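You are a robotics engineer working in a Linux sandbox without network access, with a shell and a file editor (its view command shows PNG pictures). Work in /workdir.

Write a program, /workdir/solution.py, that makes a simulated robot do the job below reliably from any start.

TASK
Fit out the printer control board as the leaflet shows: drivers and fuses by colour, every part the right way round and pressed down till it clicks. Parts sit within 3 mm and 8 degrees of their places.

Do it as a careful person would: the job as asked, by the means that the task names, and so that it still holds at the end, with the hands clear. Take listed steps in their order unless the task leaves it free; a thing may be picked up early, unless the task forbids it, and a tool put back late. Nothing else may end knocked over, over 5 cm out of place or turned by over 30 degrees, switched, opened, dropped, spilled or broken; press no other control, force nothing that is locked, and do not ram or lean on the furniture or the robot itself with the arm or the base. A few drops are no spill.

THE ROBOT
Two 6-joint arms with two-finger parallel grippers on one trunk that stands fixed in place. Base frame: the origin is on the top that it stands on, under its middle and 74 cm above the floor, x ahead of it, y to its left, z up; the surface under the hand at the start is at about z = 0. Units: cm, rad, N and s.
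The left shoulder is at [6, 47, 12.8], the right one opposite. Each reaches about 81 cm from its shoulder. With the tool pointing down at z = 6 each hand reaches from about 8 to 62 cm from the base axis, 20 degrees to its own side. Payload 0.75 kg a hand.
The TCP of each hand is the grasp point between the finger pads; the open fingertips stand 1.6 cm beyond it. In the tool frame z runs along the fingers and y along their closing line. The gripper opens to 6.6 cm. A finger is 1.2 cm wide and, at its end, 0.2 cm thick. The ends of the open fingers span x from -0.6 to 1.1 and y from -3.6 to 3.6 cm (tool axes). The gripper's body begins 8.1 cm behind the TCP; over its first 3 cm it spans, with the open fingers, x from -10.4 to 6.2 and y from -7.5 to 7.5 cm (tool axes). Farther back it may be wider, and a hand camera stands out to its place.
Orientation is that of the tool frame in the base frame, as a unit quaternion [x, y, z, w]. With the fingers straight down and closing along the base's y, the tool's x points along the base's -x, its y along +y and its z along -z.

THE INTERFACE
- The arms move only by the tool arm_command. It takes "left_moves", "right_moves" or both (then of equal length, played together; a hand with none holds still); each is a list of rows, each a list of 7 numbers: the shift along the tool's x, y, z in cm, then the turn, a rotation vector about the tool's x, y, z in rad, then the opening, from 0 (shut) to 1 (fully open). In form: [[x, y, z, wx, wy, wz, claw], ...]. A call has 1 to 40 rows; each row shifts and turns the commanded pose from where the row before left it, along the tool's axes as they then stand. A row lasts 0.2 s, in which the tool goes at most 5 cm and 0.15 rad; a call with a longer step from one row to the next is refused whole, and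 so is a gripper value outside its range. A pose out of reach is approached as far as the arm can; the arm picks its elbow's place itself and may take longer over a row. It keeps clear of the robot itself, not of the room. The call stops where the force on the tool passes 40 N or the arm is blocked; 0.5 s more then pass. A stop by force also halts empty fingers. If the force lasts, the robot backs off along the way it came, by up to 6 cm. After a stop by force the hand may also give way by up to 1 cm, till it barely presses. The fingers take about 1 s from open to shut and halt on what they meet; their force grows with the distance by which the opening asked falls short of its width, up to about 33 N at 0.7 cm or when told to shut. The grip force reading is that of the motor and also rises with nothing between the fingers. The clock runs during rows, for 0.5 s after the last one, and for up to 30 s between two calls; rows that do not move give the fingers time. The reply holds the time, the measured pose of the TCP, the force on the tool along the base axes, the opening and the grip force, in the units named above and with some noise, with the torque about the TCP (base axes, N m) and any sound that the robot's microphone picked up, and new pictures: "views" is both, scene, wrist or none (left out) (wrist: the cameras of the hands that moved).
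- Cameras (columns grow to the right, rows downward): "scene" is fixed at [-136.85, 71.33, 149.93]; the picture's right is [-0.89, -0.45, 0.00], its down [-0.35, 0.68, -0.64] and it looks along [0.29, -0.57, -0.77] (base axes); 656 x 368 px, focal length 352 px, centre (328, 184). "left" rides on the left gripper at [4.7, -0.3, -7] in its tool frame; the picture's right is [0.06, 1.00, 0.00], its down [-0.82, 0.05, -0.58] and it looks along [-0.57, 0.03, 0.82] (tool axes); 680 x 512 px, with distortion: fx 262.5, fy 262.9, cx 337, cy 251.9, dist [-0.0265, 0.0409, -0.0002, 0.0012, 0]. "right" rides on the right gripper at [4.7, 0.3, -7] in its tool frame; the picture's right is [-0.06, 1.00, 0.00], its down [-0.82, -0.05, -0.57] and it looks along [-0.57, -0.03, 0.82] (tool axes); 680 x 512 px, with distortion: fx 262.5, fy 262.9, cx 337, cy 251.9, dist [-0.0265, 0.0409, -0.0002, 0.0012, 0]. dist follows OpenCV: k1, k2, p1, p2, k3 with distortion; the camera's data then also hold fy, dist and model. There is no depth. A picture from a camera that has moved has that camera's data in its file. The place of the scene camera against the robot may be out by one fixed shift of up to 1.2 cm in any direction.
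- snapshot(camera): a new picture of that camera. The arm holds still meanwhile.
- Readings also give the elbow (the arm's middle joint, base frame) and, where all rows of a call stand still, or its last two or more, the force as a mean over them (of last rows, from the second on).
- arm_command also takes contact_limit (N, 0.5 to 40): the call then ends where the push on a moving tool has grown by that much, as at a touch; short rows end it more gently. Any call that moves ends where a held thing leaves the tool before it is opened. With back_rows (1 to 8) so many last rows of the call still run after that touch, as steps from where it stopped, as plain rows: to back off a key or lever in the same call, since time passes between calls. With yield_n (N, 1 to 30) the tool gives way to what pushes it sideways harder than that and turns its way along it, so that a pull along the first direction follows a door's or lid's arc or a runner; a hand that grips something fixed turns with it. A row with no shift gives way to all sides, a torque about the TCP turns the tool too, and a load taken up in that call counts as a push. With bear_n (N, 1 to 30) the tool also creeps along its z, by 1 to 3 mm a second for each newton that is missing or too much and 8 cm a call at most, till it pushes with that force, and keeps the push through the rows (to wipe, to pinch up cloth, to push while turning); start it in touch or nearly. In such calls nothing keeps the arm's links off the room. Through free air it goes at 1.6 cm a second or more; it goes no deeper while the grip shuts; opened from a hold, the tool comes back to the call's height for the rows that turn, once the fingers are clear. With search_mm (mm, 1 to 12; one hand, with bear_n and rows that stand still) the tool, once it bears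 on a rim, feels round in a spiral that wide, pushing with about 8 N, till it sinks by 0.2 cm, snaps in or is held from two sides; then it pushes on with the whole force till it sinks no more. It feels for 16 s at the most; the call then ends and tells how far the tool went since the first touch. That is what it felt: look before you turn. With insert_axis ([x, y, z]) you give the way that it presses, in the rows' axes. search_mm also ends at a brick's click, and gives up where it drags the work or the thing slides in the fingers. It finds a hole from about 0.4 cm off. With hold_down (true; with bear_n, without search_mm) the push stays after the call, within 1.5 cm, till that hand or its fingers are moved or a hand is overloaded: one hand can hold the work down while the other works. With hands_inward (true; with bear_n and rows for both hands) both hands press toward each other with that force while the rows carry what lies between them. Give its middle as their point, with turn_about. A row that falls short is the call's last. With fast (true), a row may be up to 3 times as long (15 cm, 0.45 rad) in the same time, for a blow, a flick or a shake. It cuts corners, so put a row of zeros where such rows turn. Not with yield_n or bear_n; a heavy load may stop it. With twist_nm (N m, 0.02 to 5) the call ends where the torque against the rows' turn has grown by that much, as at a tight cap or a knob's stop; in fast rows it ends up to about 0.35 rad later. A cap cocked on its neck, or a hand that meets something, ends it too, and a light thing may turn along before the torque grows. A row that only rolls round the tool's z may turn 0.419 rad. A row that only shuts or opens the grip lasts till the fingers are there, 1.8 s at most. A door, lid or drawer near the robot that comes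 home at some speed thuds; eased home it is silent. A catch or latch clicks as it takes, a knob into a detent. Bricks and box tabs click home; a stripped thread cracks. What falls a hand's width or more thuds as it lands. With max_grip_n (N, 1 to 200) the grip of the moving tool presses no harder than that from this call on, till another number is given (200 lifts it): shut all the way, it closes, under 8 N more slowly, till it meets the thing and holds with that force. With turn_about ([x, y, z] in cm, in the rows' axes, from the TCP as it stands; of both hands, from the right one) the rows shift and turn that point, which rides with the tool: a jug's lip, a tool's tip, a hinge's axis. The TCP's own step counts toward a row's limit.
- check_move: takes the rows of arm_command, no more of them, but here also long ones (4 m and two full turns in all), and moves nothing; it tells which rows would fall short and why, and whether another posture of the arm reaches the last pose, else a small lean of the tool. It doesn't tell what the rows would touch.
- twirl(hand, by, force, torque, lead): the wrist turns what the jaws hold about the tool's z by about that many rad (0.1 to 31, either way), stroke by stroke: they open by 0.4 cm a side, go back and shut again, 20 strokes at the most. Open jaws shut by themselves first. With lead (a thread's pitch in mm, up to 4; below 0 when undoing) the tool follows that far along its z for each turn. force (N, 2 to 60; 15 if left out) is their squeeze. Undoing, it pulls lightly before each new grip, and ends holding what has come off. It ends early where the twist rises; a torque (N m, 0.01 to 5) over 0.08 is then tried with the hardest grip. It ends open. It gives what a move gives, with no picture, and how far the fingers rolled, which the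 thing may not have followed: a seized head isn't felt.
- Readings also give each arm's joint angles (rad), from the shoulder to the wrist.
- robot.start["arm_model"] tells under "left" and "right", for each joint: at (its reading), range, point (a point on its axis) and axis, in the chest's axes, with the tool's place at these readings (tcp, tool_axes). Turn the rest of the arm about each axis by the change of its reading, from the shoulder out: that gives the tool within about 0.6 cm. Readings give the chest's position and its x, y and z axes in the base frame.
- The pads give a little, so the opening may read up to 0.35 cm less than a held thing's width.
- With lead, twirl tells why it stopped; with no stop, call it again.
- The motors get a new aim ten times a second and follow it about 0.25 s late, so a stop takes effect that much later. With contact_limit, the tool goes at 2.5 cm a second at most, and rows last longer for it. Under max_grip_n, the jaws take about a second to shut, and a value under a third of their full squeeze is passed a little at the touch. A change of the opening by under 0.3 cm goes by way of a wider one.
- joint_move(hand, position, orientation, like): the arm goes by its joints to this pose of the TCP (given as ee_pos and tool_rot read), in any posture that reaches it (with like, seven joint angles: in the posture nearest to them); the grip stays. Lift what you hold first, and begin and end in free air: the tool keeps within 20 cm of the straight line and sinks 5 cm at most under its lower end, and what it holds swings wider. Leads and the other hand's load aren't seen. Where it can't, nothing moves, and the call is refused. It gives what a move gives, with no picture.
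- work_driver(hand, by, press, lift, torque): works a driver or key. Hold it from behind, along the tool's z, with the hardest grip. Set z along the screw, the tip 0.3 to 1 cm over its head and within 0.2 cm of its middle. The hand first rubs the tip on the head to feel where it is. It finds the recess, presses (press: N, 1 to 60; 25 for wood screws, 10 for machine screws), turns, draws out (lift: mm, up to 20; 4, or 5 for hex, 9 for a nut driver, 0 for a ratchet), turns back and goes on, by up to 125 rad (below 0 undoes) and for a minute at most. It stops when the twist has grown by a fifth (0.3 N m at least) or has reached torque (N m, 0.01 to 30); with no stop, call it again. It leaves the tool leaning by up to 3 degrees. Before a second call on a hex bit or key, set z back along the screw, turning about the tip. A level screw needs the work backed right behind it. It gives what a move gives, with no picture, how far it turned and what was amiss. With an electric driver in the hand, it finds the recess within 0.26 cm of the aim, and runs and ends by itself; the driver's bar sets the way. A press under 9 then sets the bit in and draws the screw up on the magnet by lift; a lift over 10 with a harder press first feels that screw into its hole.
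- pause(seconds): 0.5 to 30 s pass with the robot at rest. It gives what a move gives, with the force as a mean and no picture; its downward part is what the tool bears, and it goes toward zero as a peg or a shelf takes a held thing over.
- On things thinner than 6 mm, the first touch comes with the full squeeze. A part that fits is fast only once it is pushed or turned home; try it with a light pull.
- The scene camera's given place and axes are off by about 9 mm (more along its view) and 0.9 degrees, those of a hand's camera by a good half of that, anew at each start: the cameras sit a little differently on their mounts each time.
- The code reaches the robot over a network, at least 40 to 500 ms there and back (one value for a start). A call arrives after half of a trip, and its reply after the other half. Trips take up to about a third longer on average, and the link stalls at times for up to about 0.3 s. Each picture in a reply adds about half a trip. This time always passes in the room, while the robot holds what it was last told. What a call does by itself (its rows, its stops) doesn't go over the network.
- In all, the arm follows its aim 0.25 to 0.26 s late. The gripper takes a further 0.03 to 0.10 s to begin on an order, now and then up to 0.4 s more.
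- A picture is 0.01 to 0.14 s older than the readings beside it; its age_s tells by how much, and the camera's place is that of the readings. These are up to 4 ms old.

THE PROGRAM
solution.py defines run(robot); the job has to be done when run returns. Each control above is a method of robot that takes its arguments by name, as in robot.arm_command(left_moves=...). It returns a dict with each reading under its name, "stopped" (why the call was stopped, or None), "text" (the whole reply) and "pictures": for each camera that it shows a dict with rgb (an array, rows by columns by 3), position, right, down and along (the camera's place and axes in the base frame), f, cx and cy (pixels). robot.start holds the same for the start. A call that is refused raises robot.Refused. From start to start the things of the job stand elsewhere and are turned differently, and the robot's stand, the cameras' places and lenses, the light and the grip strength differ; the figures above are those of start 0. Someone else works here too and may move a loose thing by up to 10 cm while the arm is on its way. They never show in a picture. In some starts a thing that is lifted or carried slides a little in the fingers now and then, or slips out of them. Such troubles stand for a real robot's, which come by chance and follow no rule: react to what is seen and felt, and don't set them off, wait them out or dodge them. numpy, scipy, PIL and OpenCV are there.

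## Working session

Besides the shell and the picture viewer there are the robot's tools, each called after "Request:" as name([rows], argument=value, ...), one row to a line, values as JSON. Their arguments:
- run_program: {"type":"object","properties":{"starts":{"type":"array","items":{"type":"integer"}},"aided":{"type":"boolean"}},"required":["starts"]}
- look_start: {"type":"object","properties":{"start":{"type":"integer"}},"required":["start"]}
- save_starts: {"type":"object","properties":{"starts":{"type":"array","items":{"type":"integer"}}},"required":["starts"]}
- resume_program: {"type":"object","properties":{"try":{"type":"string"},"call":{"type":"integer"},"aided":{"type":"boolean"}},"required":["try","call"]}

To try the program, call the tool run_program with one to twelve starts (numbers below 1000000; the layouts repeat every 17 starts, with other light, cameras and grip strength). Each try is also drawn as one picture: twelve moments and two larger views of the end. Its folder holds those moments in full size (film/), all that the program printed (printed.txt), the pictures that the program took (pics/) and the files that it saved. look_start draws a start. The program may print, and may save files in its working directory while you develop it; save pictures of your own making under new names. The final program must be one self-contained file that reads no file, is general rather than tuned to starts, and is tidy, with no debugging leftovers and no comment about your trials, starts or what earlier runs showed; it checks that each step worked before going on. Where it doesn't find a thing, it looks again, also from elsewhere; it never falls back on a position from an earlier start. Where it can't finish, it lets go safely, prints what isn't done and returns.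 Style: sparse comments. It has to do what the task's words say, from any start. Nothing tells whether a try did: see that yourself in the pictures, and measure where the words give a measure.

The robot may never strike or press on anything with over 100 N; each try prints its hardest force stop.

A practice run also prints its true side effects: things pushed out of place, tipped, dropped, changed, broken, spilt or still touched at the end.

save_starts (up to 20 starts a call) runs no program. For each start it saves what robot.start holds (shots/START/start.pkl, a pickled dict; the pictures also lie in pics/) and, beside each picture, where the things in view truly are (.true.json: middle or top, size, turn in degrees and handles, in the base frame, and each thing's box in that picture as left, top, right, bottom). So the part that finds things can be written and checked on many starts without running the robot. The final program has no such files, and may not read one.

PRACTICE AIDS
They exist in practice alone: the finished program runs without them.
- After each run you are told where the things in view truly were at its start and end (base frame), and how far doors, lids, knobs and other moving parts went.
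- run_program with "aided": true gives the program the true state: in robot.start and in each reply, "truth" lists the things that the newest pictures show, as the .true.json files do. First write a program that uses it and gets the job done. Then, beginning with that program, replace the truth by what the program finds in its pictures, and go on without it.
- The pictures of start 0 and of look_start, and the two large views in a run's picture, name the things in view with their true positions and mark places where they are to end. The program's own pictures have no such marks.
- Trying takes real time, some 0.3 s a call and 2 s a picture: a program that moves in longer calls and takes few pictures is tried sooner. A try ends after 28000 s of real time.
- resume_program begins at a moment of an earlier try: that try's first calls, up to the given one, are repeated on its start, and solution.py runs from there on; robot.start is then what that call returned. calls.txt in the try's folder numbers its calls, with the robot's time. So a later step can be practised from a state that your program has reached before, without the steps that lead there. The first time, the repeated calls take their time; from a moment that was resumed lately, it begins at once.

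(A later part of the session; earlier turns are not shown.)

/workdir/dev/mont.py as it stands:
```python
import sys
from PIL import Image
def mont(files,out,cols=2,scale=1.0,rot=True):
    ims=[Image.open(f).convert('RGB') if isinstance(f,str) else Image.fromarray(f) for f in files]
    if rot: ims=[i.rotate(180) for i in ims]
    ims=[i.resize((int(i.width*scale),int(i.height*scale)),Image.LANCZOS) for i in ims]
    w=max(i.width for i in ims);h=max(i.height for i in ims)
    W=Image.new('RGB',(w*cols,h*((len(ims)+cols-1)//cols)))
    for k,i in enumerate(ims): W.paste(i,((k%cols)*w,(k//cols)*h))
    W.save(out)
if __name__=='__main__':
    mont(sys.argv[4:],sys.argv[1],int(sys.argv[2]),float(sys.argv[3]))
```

```bash
cd /workdir; ls; ls src dev data; cat py; cat src/a_geom.py; cat src/b_models.py
```

```text
data
dev
pics
py
runs
shots
solution.py
src
start0
tmp
data:
004_start0.pkl
005_start0.pkl
005_start1.pkl
005_start2.pkl
005_start3.pkl
005_start4.pkl
005_start5.pkl
006_start10.pkl
006_start11.pkl
006_start12.pkl
006_start13.pkl
006_start14.pkl
006_start15.pkl
006_start16.pkl
006_start17.pkl
006_start6.pkl
006_start7.pkl
006_start8.pkl
006_start9.pkl
007_start8.pkl
009_start1.pkl
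009_start5.pkl
010_start2.pkl
010_start7.pkl
ba0.pkl
ba2.pkl
boardpar.pkl
layouts.pkl
mounts.pkl
obs0.pkl
obs1.pkl
tables.pkl
track0.pkl
track1.pkl

dev:
armfit.py
armfit2.py
ba0.py
ba1.py
ba2.py
base0.py
cal_board.py
cal_board2.py
cal_finger.py
calib.py
mont.py
tools.py
track.py

src:
a_geom.py
b_models.py
c_fit.py
#!/bin/bash
export OPENBLAS_NUM_THREADS=1 PYTHONDONTWRITEBYTECODE=1 PYTHONPATH=/workdir/dev:/workdir/src:$PYTHONPATH
exec python "$@"
"""Fits out the printer control board: finds each part, turns it upright, plugs it in and checks it."""
import itertools

import cv2
import numpy as np
from scipy.optimize import least_squares
from scipy.spatial.transform import Rotation

# ---------------------------------------------------------------- geometry (cm, rad)

X, Y, Z = np.eye(3)
DEG = np.pi / 180
CORNERS = np.array(list(itertools.product((0, 1), repeat=3)), float)
norm = np.linalg.norm


def rot(vector):
    return cv2.Rodrigues(np.array(vector, float))[0]


def rotvec(R):
    return Rotation.from_matrix(R[..., :3, :3]).as_rotvec()


def frame(p=(0, 0, 0), R=np.eye(3)):
    T = np.eye(4)
    T[:3, :3], T[:3, 3] = R, p
    return T


def inv(T):
    return np.linalg.inv(T)


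def carry(T, points):
    return points @ T[:3, :3].T + T[:3, 3]


def nudge(T, step):
    """Shifts a frame and turns it about its own origin, along its parent's axes."""
    return frame(T[:3, 3] + step[:3], rot(step[3:]) @ T[:3, :3])


def gap(A, B):
    """The nudge that takes frame B to frame A."""
    return np.r_[A[:3, 3] - B[:3, 3], rotvec(A[:3, :3] @ B[:3, :3].T)]


def heading(T):
    return np.arctan2(T[1, 0], T[0, 0])


def on_table(x, y, yaw):
    return frame((x, y, 0), rot(yaw * Z))


# ---------------------------------------------------------------- shapes

def ring(x, y, w, d, z):
    return np.array([[x + a * w / 2, y + b * d / 2, z] for a, b in ((-1, -1), (1, -1), (1, 1), (-1, 1))])


def band(lower, upper, paint):
    return [(np.array([lower[i - 1], lower[i], upper[i], upper[i - 1]]), paint) for i in range(4)]


def block(x, y, w, d, z0, z1, paint):
    lower, upper = ring(x, y, w, d, z0), ring(x, y, w, d, z1)
    return band(lower, upper, paint) + [(upper, paint), (lower[::-1], paint)]


def top_mark(x, y, w, d, z, paint):
    return [(ring(x, y, w, d, z), paint)]


def front_mark(x, z, w, h, y, paint):
    return [(ring(x, z, w, h, y)[:, [0, 2, 1]], paint)]


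def socket(x, y, w, d, z0, z1, paint, wall=0.17):
    floor, throat = (ring(x, y, w - 2 * wall, d - 2 * wall, z) for z in (z0, z1 - wall))
    rim, side = ring(x, y, w, d, z1), "mirror" if paint == "metal" else paint
    return ([(floor, "mirror floor")] + band(throat, floor, "mirror inside") + band(rim, throat, paint + " rim")
            + band(ring(x, y, w, d, z0), rim, side))


class Shape:
    """Solids made of painted quads; a paint's first word names its colour."""

    def __init__(self, solids):
        self.solids = solids
        faces = [face for solid in solids for face in solid]
        self.quads = np.array([quad for quad, _ in faces])
        normals = np.cross(self.quads[:, 2] - self.quads[:, 0], self.quads[:, 3] - self.quads[:, 1])
        self.normals = normals / norm(normals, axis=1, keepdims=True)
        self.offsets = (self.normals * self.quads[:, 0]).sum(1)
        keys = [(paint, *np.rint(2 * n)) for (_, paint), n in zip(faces, self.normals)]
        groups = list(dict.fromkeys(keys))
        self.group = np.array([0] + [groups.index(key) + 1 for key in keys], np.uint8)
        self.colours = [key[0].split()[0] for key in groups]
        points = [np.vstack([quad for quad, _ in solid]) for solid in solids]
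        self.boxes = np.array([[p.min(0), p.max(0)] for p in points])
        self.lo, self.hi = self.boxes[:, 0].min(0), self.boxes[:, 1].max(0)
        self.size, self.middle = self.hi - self.lo, (self.lo + self.hi) / 2
        self.corners = self.lo + CORNERS * self.size
        self.vertices = np.unique(np.vstack(points).round(3), axis=0)
        self.first = np.cumsum([0] + [len(solid) for solid in solids])
        self.tree = self.split(np.arange(len(solids)))

    def split(self, members):
        for axis in (2, 0, 1):
            lo, hi = self.boxes[members, :, axis].T
            for level in np.unique(hi)[:-1]:
                under = hi <= level
                if (lo[~under] >= level - 1e-6).all():
                    return axis, level, self.split(members[under]), self.split(members[~under])
        return [face for m in members for face in range(self.first[m], self.first[m + 1])]

    def back_to_front(self, eye, node):
        if isinstance(node, list):
            return node
        axis, level, under, over = node
        far, near = (under, over) if eye[axis] > level else (over, under)
        return self.back_to_front(eye, far) + self.back_to_front(eye, near)

    def draw(self, view, T, window, fine):
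        """Face numbers (0 for none) in a window of the picture, with `fine` samples per pixel."""
        x0, y0, x1, y1 = window
        eye = -T[:3, 3] @ T[:3, :3]
        facing = self.normals @ eye > self.offsets
        quads = np.rint(16 * ((view.project(carry(T, self.quads)) - (x0, y0) + 0.5) * fine - 0.5)).astype(np.int32)
        faces = np.zeros(((y1 - y0) * fine, (x1 - x0) * fine), np.uint8)
        for face in self.back_to_front(eye, self.tree):
            if facing[face]:
                cv2.fillConvexPoly(faces, quads[face], face + 1, cv2.LINE_8, 4)
        return faces
from a_geom import *

# ---------------------------------------------------------------- colours, with the mat scaled to MAT

MAT = np.array([140, 160, 150], np.float32)
# hue and its range in degrees, least and most saturation, least and most brightness
COLOURS = {
    "pink": (342, 7, 0.2, 0.55, 70, 280), "red": (2, 5, 0.33, 1, 45, 270), "orange": (25, 5, 0.55, 1, 70, 280),
    "brown": (26, 6, 0.2, 0.8, 35, 170), "yellow": (51, 5, 0.45, 1, 55, 280), "green": (132, 5, 0.35, 0.8, 55, 230),
    "teal": (180, 5, 0.42, 0.85, 45, 220), "blue": (218, 7, 0.38, 1, 35, 230), "purple": (262, 9, 0.3, 0.75, 45, 220),
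    "gold": (42, 10, 0.3, 0.9, 40, 260), "white": (0, 180, 0, 0.08, 75, 290), "metal": (0, 180, 0, 0.14, 45, 290),
    "black": (0, 180, 0, 0.2, 0, 75), "grey": (215, 30, 0.04, 0.22, 20, 135), "hole": (0, 180, 0, 1, 0, 70),
    "mirror": (0, 180, 0, 1, 0, 290),
}


def nearest_shade(rgb, limits):
    """For rows of pixels, the nearest colours within the limits of a named colour."""
    hue, spread, pale, deep, dark, light = np.array(limits, np.float32).T
    h, s, v = cv2.split(cv2.cvtColor(np.maximum(rgb, 0.01, dtype=np.float32), cv2.COLOR_RGB2HSV))
    off = (h - hue + 180) % 360 - 180
    kept = np.clip(off, -spread, spread)
    saturation = np.clip(s * np.cos((off - kept) * DEG), pale, deep)
    value = np.clip(v * (2 - s) / (2 - saturation), dark, light)
    return cv2.cvtColor(cv2.merge([(hue + kept) % 360, saturation, value]), cv2.COLOR_HSV2RGB)


def likeness(rgb, colour):
    miss = ((rgb - nearest_shade(rgb, COLOURS[colour])) ** 2).sum(2)
    high, low = rgb.max(2), rgb.min(2)
    if COLOURS[colour][2] < 0.1:
        return np.exp(-miss / 72)
    return np.exp(-miss / (2 * (2.5 + 0.06 * (high - low)) ** 2)) * np.clip((high - low - 10) / 12, 0, 1)


# ---------------------------------------------------------------- the board (x right, y back, z from the table)

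PCB = 1.4
DRIVER_X = {"purple": -7.5, "red": -4.2, "yellow": -0.9, "pink": 2.4}
FUSE_X = {"brown": 0.6, "red": 3.1, "blue": 5.6}


def board_socket(x, y, w, d, height, paint, wall=0.18):
    return socket(x, y, w, d, PCB, PCB + height, paint, wall)


SOCKETS = {
    **{f"{colour} driver": Shape([board_socket(x + dx, 3.4, 0.48, 2.28, 0.6, paint, 0.125)
                                  for dx, paint in ((-0.635, "white"), (0.635, colour))])
       for colour, x in DRIVER_X.items()},
    **{f"{colour} fuse": Shape([board_socket(x, -3.8, 0.615, 1.95, 0.67, colour)]) for colour, x in FUSE_X.items()},
    "radio": Shape([board_socket(7.2, 3.6, 1.44, 0.86, 0.6, "yellow")]),
    "wide plug": Shape([board_socket(-7.2, -4, 3.26, 1.16, 0.8, "green")]),
    "narrow plug": Shape([board_socket(-2.8, -4, 1.78, 1.16, 0.8, "green")]),
    "relay": Shape([board_socket(8.4, -3.6, 1.32, 1.81, 0.72, "orange")]),
    "stick": Shape([board_socket(-7.6, -0.2, 1.64, 0.86, 1.0, "metal")]),
    "card": Shape([board_socket(7.0, 0, 2.87, 0.58, 1.2, "metal")]),
}
CHIPS = [Shape([block(-1, -0.3, 1.6, 1.6, PCB, PCB + 0.1, "black")])] + [
    Shape([block(x + dx, -0.85, 0.62, 0.69, PCB, PCB + 0.19, "black") for dx in (0, 1)]) for x in (-4.9, 2.95)]
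```

```bash
cd /workdir; cat src/c_fit.py; cat dev/base0.py
```

```text
from b_models import *

# ---------------------------------------------------------------- matching shapes to pictures

FINE = 4


def smooth(image, sigma):
    return cv2.GaussianBlur(image, (0, 0), sigma, borderType=cv2.BORDER_REPLICATE)


def grow(mask, pixels):
    return cv2.dilate(mask, cv2.getStructuringElement(cv2.MORPH_ELLIPSE, (2 * pixels + 1,) * 2))


class View:
    """A hand camera's picture without its distortion."""

    def __init__(self, picture, blur=1.0):
        self.focal, self.centre = np.array([picture["f"], picture["fy"]]), np.array([picture["cx"], picture["cy"]])
        K = np.array([[picture["f"], 0, picture["cx"]], [0, picture["fy"], picture["cy"]], [0, 0, 1]])
        raw = np.asarray(picture["rgb"], np.float32)
        self.height, self.width = raw.shape[:2]
        u, v = cv2.initUndistortRectifyMap(K, np.array(picture["dist"], float), None, K, raw.shape[1::-1], cv2.CV_32F)
        self.rgb = np.maximum(cv2.remap(raw, u, v, cv2.INTER_CUBIC, borderMode=cv2.BORDER_REPLICATE), 0)
        self.inside = ((u > 1) & (v > 1) & (u < self.width - 2) & (v < self.height - 2)).astype(np.uint8)
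        self.clear = self.inside
        self.blur = blur

    def project(self, points):
        return points[..., :2] / np.maximum(points[..., 2:], 0.5) * self.focal + self.centre

    def rays(self, pixels):
        xy = (np.asarray(pixels, float) - self.centre) / self.focal
        return np.concatenate([xy, np.ones_like(xy[..., :1])], -1)

    def window(self, points, margin):
        if points[:, 2].min() < 2:
            return None
        pixels = self.project(points)
        x0, y0 = np.maximum(pixels.min(0) - margin, 0).astype(int)
        x1, y1 = np.minimum(pixels.max(0) + margin + 1, (self.width, self.height)).astype(int)
        return (x0, y0, x1, y1) if min(x1 - x0, y1 - y0) > margin + 3 else None

    def patch(self, image, x0, y0, x1, y1):
        """A part of a picture or mask, filled with zeros beyond its edges."""
        shift = np.array([[1, 0, -x0], [0, 1, -y0]], float)
        return cv2.warpAffine(image, shift, (int(x1 - x0), int(y1 - y0)), flags=cv2.INTER_NEAREST)

    def blank(self, mask, points, margin=0):
        hull = cv2.convexHull(np.rint(self.project(points)).astype(np.int32))
        cv2.fillConvexPoly(mask, hull, 0)
        if margin:
            cv2.polylines(mask, [hull], True, 0, 2 * margin)


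class Match:
    """A shape drawn at a pose in the camera's frame, in the colours that suit the picture best."""

    def __init__(self, view, shape, T, clear, soften=0.0, foreign=None, window=None):
        self.T, self.seen = T, 0.0
        blur = np.hypot(view.blur, soften)
        self.window = window or view.window(carry(T, shape.corners), int(4 + 3 * blur))
        if self.window is None:
            return
        x0, y0, x1, y1 = self.window
        h, w, count = y1 - y0, x1 - x0, len(shape.colours) + 1
        usable = clear[y0:y1, x0:x1].astype(np.float32)
        if not usable.any():
            return
        faces = shape.draw(view, T, self.window, FINE)
        cells = shape.group[faces].reshape(h, FINE, w, FINE) + count * np.arange(h * w).reshape(h, 1, w, 1)
        cover = np.bincount(cells.ravel(), minlength=h * w * count).astype(np.float32).reshape(h, w, count)
        cover = smooth(cover / FINE ** 2, blur)
        outside = cover[..., 0]
        self.area = ((1 - outside) * usable).sum()
        if self.area < 12:
            return
        self.seen = self.area / (1 - outside).sum()
        image = view.rgb[y0:y1, x0:x1]
        if soften:
            image = smooth(image, soften)
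        trust = np.clip(20 * outside - 19, 0, 1) * (usable + 0.01)
        if foreign is not None:
            trust = trust * (foreign[y0:y1, x0:x1] ** 4 + 1e-4)
        known = np.dstack([image * trust[..., None], trust])
        known = smooth(known, 1.2 * blur + 0.4) + 0.003 * smooth(known, 3 * blur + 2)
        behind = known[..., :3] / (known[..., 3:] + 1e-9)
        self.pixels = near = np.nonzero((outside < 0.995) & (usable > 0))
        A, wanted = cover[near][:, 1:], image[near] - outside[near][:, None] * behind[near]
        mean = A.T @ image[near] / (A.sum(0)[:, None] + 1e-6)
        weight = np.ones(len(A), np.float32)
        for _ in range(2):
            weighted = A.T * weight
            self.paints = np.linalg.solve(weighted @ A + 0.3 * np.eye(count - 1), weighted @ wanted + 0.3 * mean)
            self.paints = np.clip(self.paints, 0, 280).astype(np.float32)
            self.residual = wanted - A @ self.paints
            squares = (self.residual ** 2).sum(1)
            self.noise = np.median(squares) + 30
            weight = 1 / (1 + squares / (6 * self.noise))
        self.view, self.shape, self.faces, self.cover = view, shape, faces[FINE // 2::FINE, FINE // 2::FINE], cover
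        self.behind, self.weight, self.usable, self.blur = behind, weight, usable, blur

    def equations(self):
        """Normal equations for a nudge of the pose."""
        x0, y0, x1, y1 = self.window
        near, view, T = self.pixels, self.view, self.T
        layers = np.dstack([self.cover[..., 1:] @ self.paints, self.cover[..., 0]])
        kernel = np.array([[1, -8, 0, 8, -1]], np.float32) / 12
        slopes = [cv2.filter2D(layers, -1, k, borderType=cv2.BORDER_REPLICATE)[near] for k in (kernel, kernel.T)]
        gx, gy = (s[:, :3] + s[:, 3:] * self.behind[near] for s in slopes)
        normals = self.shape.normals @ T[:3, :3].T
        planes = np.vstack([np.zeros(3), normals / (self.shape.offsets + normals @ T[:3, 3] - 1e-9)[:, None]])
        rays = view.rays(np.dstack(np.meshgrid(np.arange(x0, x1), np.arange(y0, y1))))
        depths = carry(T, self.shape.corners)[:, 2]
        nearness = (planes[self.faces] * rays).sum(2).astype(np.float32)
        close = grow(nearness, 2)
        nearness = np.where(close > 0, close, cv2.dilate(close, np.ones((9, 9), np.uint8)))
        nearness = np.clip(nearness[near], 1 / depths.max(), 1 / depths.min())[:, None]
        rays = rays[near]
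        gx, gy = gx * view.focal[0] * nearness, gy * view.focal[1] * nearness
        gz = -gx * rays[:, :1] - gy * rays[:, 1:2]
        ax, ay, az = (rays / nearness - T[:3, 3]).T[..., None]
        J = np.stack([gx, gy, gz, ay * gz - az * gy, az * gx - ax * gz, ax * gy - ay * gx]).reshape(6, -1)
        weighted = J * np.repeat(self.weight, 3) / (self.noise * 12 * self.blur)
        return weighted @ J.T, -weighted @ self.residual.ravel()


def slide(view, shape, T, reach):
    """Seeks a shape's colours near its drawn place: the shift in pixels, its covariance and the fit from 0 to 1."""
    window = view.window(carry(T, shape.corners), 4)
    if window is None:
        return None
    wide = np.array(window) + (-reach, -reach, reach, reach)
    rgb, clear = view.patch(view.rgb, *wide), view.patch(view.clear, *wide).astype(np.float32)
    groups = shape.group[shape.draw(view, T, window, 1)]
    score, seen = np.zeros((2, 2 * reach + 1, 2 * reach + 1), np.float32)
    whole = 0
    for colour in set(shape.colours) - {"mirror", "hole", "gold"}:
        mask = np.array([False] + [c == colour for c in shape.colours], np.uint8)[groups]
        if mask.sum() > 0.1 * np.count_nonzero(groups):
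            around = grow(mask, 4) * (groups == 0)
            template = mask - around * min(mask.sum() / (around.sum() + 1), 1.0)
            score += cv2.matchTemplate((likeness(rgb, colour) - 0.4) * clear, template.astype(np.float32), cv2.TM_CCORR)
            whole += mask.sum()
            seen += cv2.matchTemplate(clear, mask.astype(np.float32), cv2.TM_CCORR)
    best = np.unravel_index(score.argmax(), score.shape)
    if score[best] < 8 or seen[best] < 0.4 * whole:
        return None
    weight = np.maximum(score / score[best] - 0.85, 0).ravel()
    shifts = np.indices(score.shape)[::-1].reshape(2, -1) - reach
    spread = np.cov(shifts, aweights=weight, bias=True) + 0.5 * np.eye(2)
    return shifts @ weight / weight.sum(), spread, score[best] / (seen[best] + 10)


def pull_in(view, shapes, T, prior, reach):
    """Moves a frame so that its shapes lie where their colours are; also tells how many of them agree."""
    points, pixels, scales = [], [], []
    for shape in shapes:
        found = slide(view, shape, T, reach)
        if found and found[2] > 0.2:
            points.append(shape.middle)
            pixels.append(view.project(carry(T, shape.middle)) + found[0])
            scales.append(np.linalg.cholesky(inv(found[1])).T)
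    if len(points) < 2:
        return T, 0
    root = np.linalg.cholesky(prior).T

    def misses(step):
        return np.einsum("nij,nj->ni", scales, view.project(carry(nudge(T, step), np.array(points))) - pixels)

    step, weight = np.zeros(6), np.full((len(points), 1), 0.2)
    for width in (6, 4, 3, 2, 1.5, 1, 1):
        step = least_squares(lambda s: np.r_[(misses(s) * weight).ravel() * 2, root @ s], step, method="lm").x
        weight = (1 + (misses(step) ** 2).sum(1, keepdims=True) / width ** 2) ** -0.75
    return nudge(T, step), int((norm(misses(step), axis=1) < 2).sum())


def refine(view, shapes, T, prior, guess, clear=None, rounds=10, soften=0.0, foreign=None):
    """The pose near T at which the shapes look most like the picture, and what the picture tells about it."""
    clear = view.clear if clear is None else clear
    last, stride = np.zeros(6), 1.3
    for _ in range(rounds):
        matches = [Match(view, shape, T, clear, soften, foreign) for shape in shapes]
        matches = [match for match in matches if match.seen > 0.25]
        if not matches:
            return T, np.zeros((6, 6))
        H, g = map(sum, zip(*(match.equations() for match in matches)))
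        step = np.linalg.solve(H + prior, g + prior @ gap(guess, T))
        size = step @ (H + prior) @ step
        along = step @ (H + prior) @ last / np.sqrt(size * (last @ (H + prior) @ last) + 1e-12)
        stride = min(1.6 * stride, 4) if along > 0.7 else 1.3 if along > -0.3 else 0.8
        T, last = nudge(T, stride * step), step
        if size < 0.7:
            break
    return T, H
import numpy as np, cv2, pickle, time, os
from scipy.spatial.transform import Rotation as Rot
np.set_printoptions(precision=3, suppress=True, linewidth=160)
DOWN = np.diag([-1., 1., -1.])
def rz(a): return Rot.from_rotvec([0,0,a]).as_matrix()
def ry(a): return Rot.from_rotvec([0,a,0]).as_matrix()
def rx(a): return Rot.from_rotvec([a,0,0]).as_matrix()
def ori(yaw=0, pitch=0, roll=0):
    return rz(np.radians(yaw)) @ ry(np.radians(pitch)) @ rx(np.radians(roll)) @ DOWN
L1,A1,L2,L3=np.hypot(5.955,30),np.arctan2(5.955,30),30.0,19.98
def fk(side,q):
    m = -1 if side=='left' else 1
    q1,q2,q4,q5,q6,q7=q
    B=rz(m*q1); sh=np.array([6,-47*m,12.8])
    el=sh+B@np.array([L1*np.sin(q2+A1),0,L1*np.cos(q2+A1)])
    F=B@ry(q2+q4); wr=el+F[:,2]*L2
    R=F@rz(m*q5)@ry(q6)@rz(m*q7)
    return wr+R[:,2]*L3,R
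def ik(side,p,R):
    m = -1 if side=='left' else 1
    w=np.array(p)-R[:,2]*L3-np.array([6,-47*m,12.8])
    a=np.arctan2(w[1],w[0]); r=np.hypot(w[0],w[1]); d=np.linalg.norm(w)
    c=(d*d-L1*L1-L2*L2)/(2*L1*L2)
    if abs(c)>1: return None
    e=np.arccos(c)
    q2=np.arctan2(r,w[2])-np.arctan2(L2*np.sin(e),L1+L2*np.cos(e))-A1; q4=e+A1
    M=(rz(a)@ry(q2+q4)).T@R
    q6=np.arccos(np.clip(M[2,2],-1,1)); q5=np.arctan2(M[1,2],M[0,2]); q7=np.arctan2(M[2,1],-M[2,0])
    return np.array([m*a,q2,q4,m*q5,q6,m*q7])
LOG=[]
class Arm:
    def __init__(s, robot, side):
        s.robot, s.side = robot, side
        s.take(robot.start)
        s.cp, s.cR = s.p.copy(), s.R.copy()
        s.claw = min(1,s.width/6.6)
    def take(s, r):
        s.r = r
        s.p = np.array(r[s.side+'_ee_pos']); s.R = Rot.from_quat(r[s.side+'_tool_rot']).as_matrix()
        s.q = np.array(r[s.side+'_joint angles'])[[0,1,3,4,5,6]]; s.width = r[s.side+'_width']; s.f=np.array(r[s.side+'_force'])
    def rows(s, p, R, claw=None, step=4., still=0):
        if claw is not None: s.claw = claw
        w = Rot.from_matrix(s.cR.T @ R).as_rotvec()
        n = int(max(1, np.ceil(np.linalg.norm(p-s.cp)/step), np.ceil(np.linalg.norm(w)/0.14)))
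        out=[]; Rc=s.cR.copy()
        for i in range(n):
            out.append([*(Rc.T@(p-s.cp)/n), *(w/n), s.claw]); Rc = Rc@Rot.from_rotvec(w/n).as_matrix()
        s.cp, s.cR = np.array(p,float), R.copy()
        return [[float(v) for v in r] for r in out]+[[0,0,0,0,0,0,s.claw]]*still
    def go(s, p, R=None, claw=None, step=4., still=0, tag=None, quiet=True, **kw):
        p=np.array(p,float); R = s.cR if R is None else R
        q=ik(s.side,p,R)
        if q is None or q[2]<0.3 or q[4]>2.17 or abs(q[5])>3 or q[1]>1.2:
            print('unreachable',tag,p,q); return None
        if tag is not None: kw['views']='wrist'
        t=time.time()
        r = s.robot.arm_command(**{s.side+'_moves': s.rows(p,R,claw,step,still)}, **kw)
        s.take(r)
        if r['stopped']: s.cp,s.cR=s.p.copy(),s.R.copy()
        e=dict(r); e.update(tag=tag,side=s.side,cp=s.cp.copy(),cR=s.cR.copy(),claw=s.claw,kw=kw)
        e['pictures']={k:dict(v,rgb=cv2.imencode('.jpg',v['rgb'][...,::-1],[1,97,cv2.IMWRITE_JPEG_SAMPLING_FACTOR,cv2.IMWRITE_JPEG_SAMPLING_FACTOR_444])[1]) for k,v in r.get('pictures',{}).items()}
        LOG.append(e)
        if not quiet or r['stopped']: print(len(LOG)-1,tag,s.side,p,'err',s.p-p,np.degrees(Rot.from_matrix(s.R@R.T).as_rotvec()),'F',s.f,'w',s.width,'t',r['time_s'],r['stopped'],'real %.1f'%(time.time()-t))
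        return r
def dump():
    pickle.dump(LOG, open('log.pkl','wb'))
```

```bash
cd /workdir; cat dev/tools.py dev/calib.py dev/track.py
```

```text
import sys,pickle,glob,cv2,numpy as np
sys.path.insert(0,'/workdir/dev')
from mont import mont
def load(run):
    f=run if run.endswith('.pkl') else sorted(glob.glob(f'/workdir/runs/{run}*/log.pkl'))[-1]
    return pickle.load(open(f,'rb'))
def img(e,side=None):
    p=e['pictures'][side or e['side']]['rgb']
    return p if p.ndim==3 else cv2.imdecode(p,1)[...,::-1].copy()
from scipy.spatial.transform import Rotation as Rot
np.set_printoptions(precision=3, suppress=True, linewidth=170)
def camof(e,side=None):
    p=e['pictures'][side or e['side']]
    K=np.array([[p['f'],0,p['cx']],[0,p['fy'],p['cy']],[0,0,1.]])
    T=np.eye(4); T[:3,:3]=Rot.from_matrix(np.array([p['right'],p['down'],p['along']]).T).as_matrix(); T[:3,3]=p['position']
    return K,np.array(p['dist'],float),T
def proj(P,K,D,T):
    X=(P-T[:3,3])@T[:3,:3]; z=np.maximum(X[...,2],1e-3); x,y=X[...,0]/z,X[...,1]/z
    r=x*x+y*y; g=1+D[0]*r+D[1]*r*r+D[4]*r**3
    return np.stack([K[0,0]*(x*g+2*D[2]*x*y+D[3]*(r+2*x*x))+K[0,2],K[1,1]*(y*g+D[2]*(r+2*y*y)+2*D[3]*x*y)+K[1,2]],-1)
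def vec2T(v):
    T=np.eye(4); T[:3,:3]=Rot.from_rotvec(v[3:]).as_matrix(); T[:3,3]=v[:3]; return T
def T2vec(T): return np.r_[T[:3,3],Rot.from_matrix(T[:3,:3]).as_rotvec()]
import sys; sys.path.insert(0,'/workdir/src')
from tools import *
from c_fit import *
cv2.setNumThreads(1)
def mkview(e,side=None,blur=1.0):
    side=side or e['side']
    return View(dict(e['pictures'][side],rgb=img(e,side)),blur)
def resid(view,shape,T,window,clear=None):
    m=Match(view,shape,T,view.clear if clear is None else clear,window=window,foreign=getattr(view,'fg',None))
    x0,y0,x1,y1=window; r=np.zeros((y1-y0,x1-x0,3),np.float32); w=np.zeros(r.shape[:2],np.float32)
    if m.seen:
        r[m.pixels]=m.residual; w[m.pixels]=m.weight/m.noise
    return m,r,w
def pred(m,paints,behind): return m.cover[...,1:]@paints+m.cover[...,:1]*behind
def fit_geom(build,p,obs,iters=4,h=0.025,sig=0.3,pose_sig=None):
    """obs: list of [view,T(,clear)]; with pose_sig the poses are marginalised and updated"""
    p=np.array(p,float); p0=p.copy(); n=len(p)
    for it in range(iters):
        sh=build(p); var=[(build(p+h*d),build(p-h*d)) for d in np.eye(n)]
        H=np.eye(n)/sig**2; g=(p0-p)/sig**2; back=[]
        for o in obs:
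            v,T=o[:2]; cl=o[2] if len(o)>2 else v.clear
            win=v.window(carry(T,sh.corners),8)
            if win is None: continue
            m,r,w=resid(v,sh,T,win,cl)
            if m.seen<.6: continue
            J=[]
            for a,b in var:
                ma,mb=Match(v,a,T,cl,window=win),Match(v,b,T,cl,window=win)
                J.append((pred(ma,m.paints,m.behind)-pred(mb,m.paints,m.behind)).ravel()/(2*h) if ma.seen and mb.seen else np.zeros(r.size))
            if pose_sig is not None:
                for d in np.diag([h,h,3*h,h,h,h]):
                    ma,mb=Match(v,sh,nudge(T,d),cl,window=win),Match(v,sh,nudge(T,-d),cl,window=win)
                    J.append((pred(ma,m.paints,m.behind)-pred(mb,m.paints,m.behind)).ravel()/(2*d.sum()))
            J=np.array(J); W=J*np.repeat(w.ravel(),3)/12
            Hh,gg=W@J.T,W@r.ravel()
            if pose_sig is not None:
                C=np.linalg.inv(Hh[n:,n:]+np.diag(1/np.array(pose_sig)**2)); B=Hh[:n,n:]
                back.append((o,C,B,gg[n:])); Hh,gg=Hh[:n,:n]-B@C@B.T,gg[:n]-B@C@gg[n:]
            H+=Hh; g+=gg
        d=np.clip(np.linalg.solve(H,g)*1.2,-.06,.06); p+=d
        for o,C,B,gg in back: o[1]=nudge(o[1],C@(gg-B.T@d))
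    return p,np.sqrt(np.diag(np.linalg.inv(H)))
def show(m,size=200):
    x0,y0,x1,y1=m.window
    a=m.view.rgb[y0:y1,x0:x1]; b=pred(m,m.paints,m.behind)
    s=size/max(a.shape[:2]); out=np.zeros((2*size,size,3),np.uint8)
    for k,i in enumerate((a,b)):
        i=cv2.resize(np.clip(i*1.4,0,255).astype(np.uint8)[::-1,::-1],None,fx=s,fy=s,interpolation=cv2.INTER_CUBIC)[:size,:size]
        out[k*size:k*size+i.shape[0],:i.shape[1]]=i
    return out
def overlay(view,items,scale=2,crop=None,gain=1.2):
    im=np.clip(view.rgb*gain,0,255); im[view.clear==0]*=.6
    im=cv2.resize(im.astype(np.uint8),None,fx=scale,fy=scale,interpolation=cv2.INTER_CUBIC)
    for s,T in items:
        eye=-T[:3,3]@T[:3,:3]
        if carry(T,s.corners)[:,2].min()<1: continue
        for q in s.quads[s.normals@eye>s.offsets]:
            cv2.polylines(im,[np.rint(((view.project(carry(T,q))+.5)*scale-.5)*16).astype(np.int32)],True,(255,0,255),1,cv2.LINE_AA,4)
    if crop: im=im[int(crop[1]*scale):int(crop[3]*scale),int(crop[0]*scale):int(crop[2]*scale)]
    return im
from calib import *
from b_models import *
import time,glob
G=pickle.load(open('/workdir/data/tables.pkl','rb'))
def finger_pts(w,s):
    P=[]
    for z,x0,x1,y0,y1 in((1.6,-.35,.85,0,.15),(-3.9,-2.2,2.7,.5,2.7),(-5.5,-2.4,2.9,.6,2.9)):
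        P+=[[x,s*(w/2+y),z] for x in(x0,x1) for y in(y0,y1)]
    return np.array(P)
def toolof(e,side=None):
    side=side or e['side']; return frame(e[side+'_ee_pos'],Rot.from_quat(e[side+'_tool_rot']).as_matrix())
def view_of(e,n,blur=.9):
    v=mkview(e,blur=blur); v.rgb*=MAT/G[n,e['side']].astype(np.float32)
    v.read=camof(e)[2]; M=inv(v.read)@toolof(e); v.clear=v.inside.copy()
    for s in(-1,1): v.blank(v.clear,carry(M,finger_pts(e[e['side']+'_width'],s)),14)
    return v
def marks():
    out=[]
    for s in SOCKETS.values():
        for solid,b in zip(s.solids,s.boxes):
            c=solid[-1][1]
            if COLOURS[c][2]>.1: out.append((c,[*b.mean(0)[:2],b[1,2]-.2]))
    return out
def coarse(v,xs,ys,yaws):
    mk=marks(); small=cv2.resize(v.rgb,None,fx=.5,fy=.5,interpolation=cv2.INTER_AREA)
    sig=.4*131/(v.read[2,3]-2)
    maps={c:np.pad(np.sqrt(smooth(likeness(small,c)*v.clear[::2,::2],sig)),1) for c in {c for c,_ in mk}}
    x,y,a=[g.ravel() for g in np.meshgrid(xs,ys,yaws)]; sc=0; W=inv(v.read)
    for c,(px,py,pz) in mk:
        P=np.c_[x+px*np.cos(a)-py*np.sin(a),y+px*np.sin(a)+py*np.cos(a),0*x+pz]
        u=np.clip(np.rint(v.project(carry(W,P))/2+.75),0,(341,257)).astype(int)
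        sc=sc+maps[c][u[:,1],u[:,0]]
    k=sc.argmax(); return on_table(x[k],y[k],a[k]),sc[k]
ITEMS=list(SOCKETS.values())+CHIPS
def track(v,T,stages=(1.2,0,0,0)):
    T0=T; P=np.diag(1/np.array([1,1,1,.06,.06,.06])**2)
    T,k=pull_in(v,ITEMS,T,P,30); T,k=pull_in(v,ITEMS,T,P,15); T,k=pull_in(v,ITEMS,T,P,6)
    T,H=refine(v,ITEMS,T,P,T0,rounds=15)
    return T,H,k,np.zeros(6)
if __name__=='__main__':
    out={}
    for f in sorted(glob.glob('/workdir/data/00[567]*.pkl'))[int(sys.argv[1])::2]:
        L=load(f); n=f.split('start')[1][:-4]; B=None; res=[]
        order=[i for i,e in enumerate(L) if e['tag'] in('board','claw','step','rand')]+[i for i,e in enumerate(L) if e['tag']=='survey' and abs(e['cp'][1])<21]
        for i in order:
            e=L[i]; v=view_of(e,n)
            if B is None: B,sc=coarse(v,np.arange(18,38,.4),np.arange(-16,6,.4),np.arange(-115,-65,2)*DEG)
            r=np.arange(-3.5,3.5,.2); Bi,sc=coarse(v,B[0,3]+r,B[1,3]+r,heading(B)+np.arange(-9,9,1)*DEG)
            T,H,k,d=track(v,inv(v.read)@Bi)
            res.append(dict(i=i,T=T,H=H,k=k,sc=sc,d=d,read=v.read,tool=toolof(e),e={a:b for a,b in e.items() if a not in('pictures','truth','text')}))
        print(f[-16:],B[:2,3],heading(B)/DEG,' '.join('%d'%r['k'] for r in res[:20]),flush=True)
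        out[f.split('/')[-1][:-4]]=(B,res)
    pickle.dump(out,open(f'/workdir/data/track{sys.argv[1]}.pkl','wb'))
```

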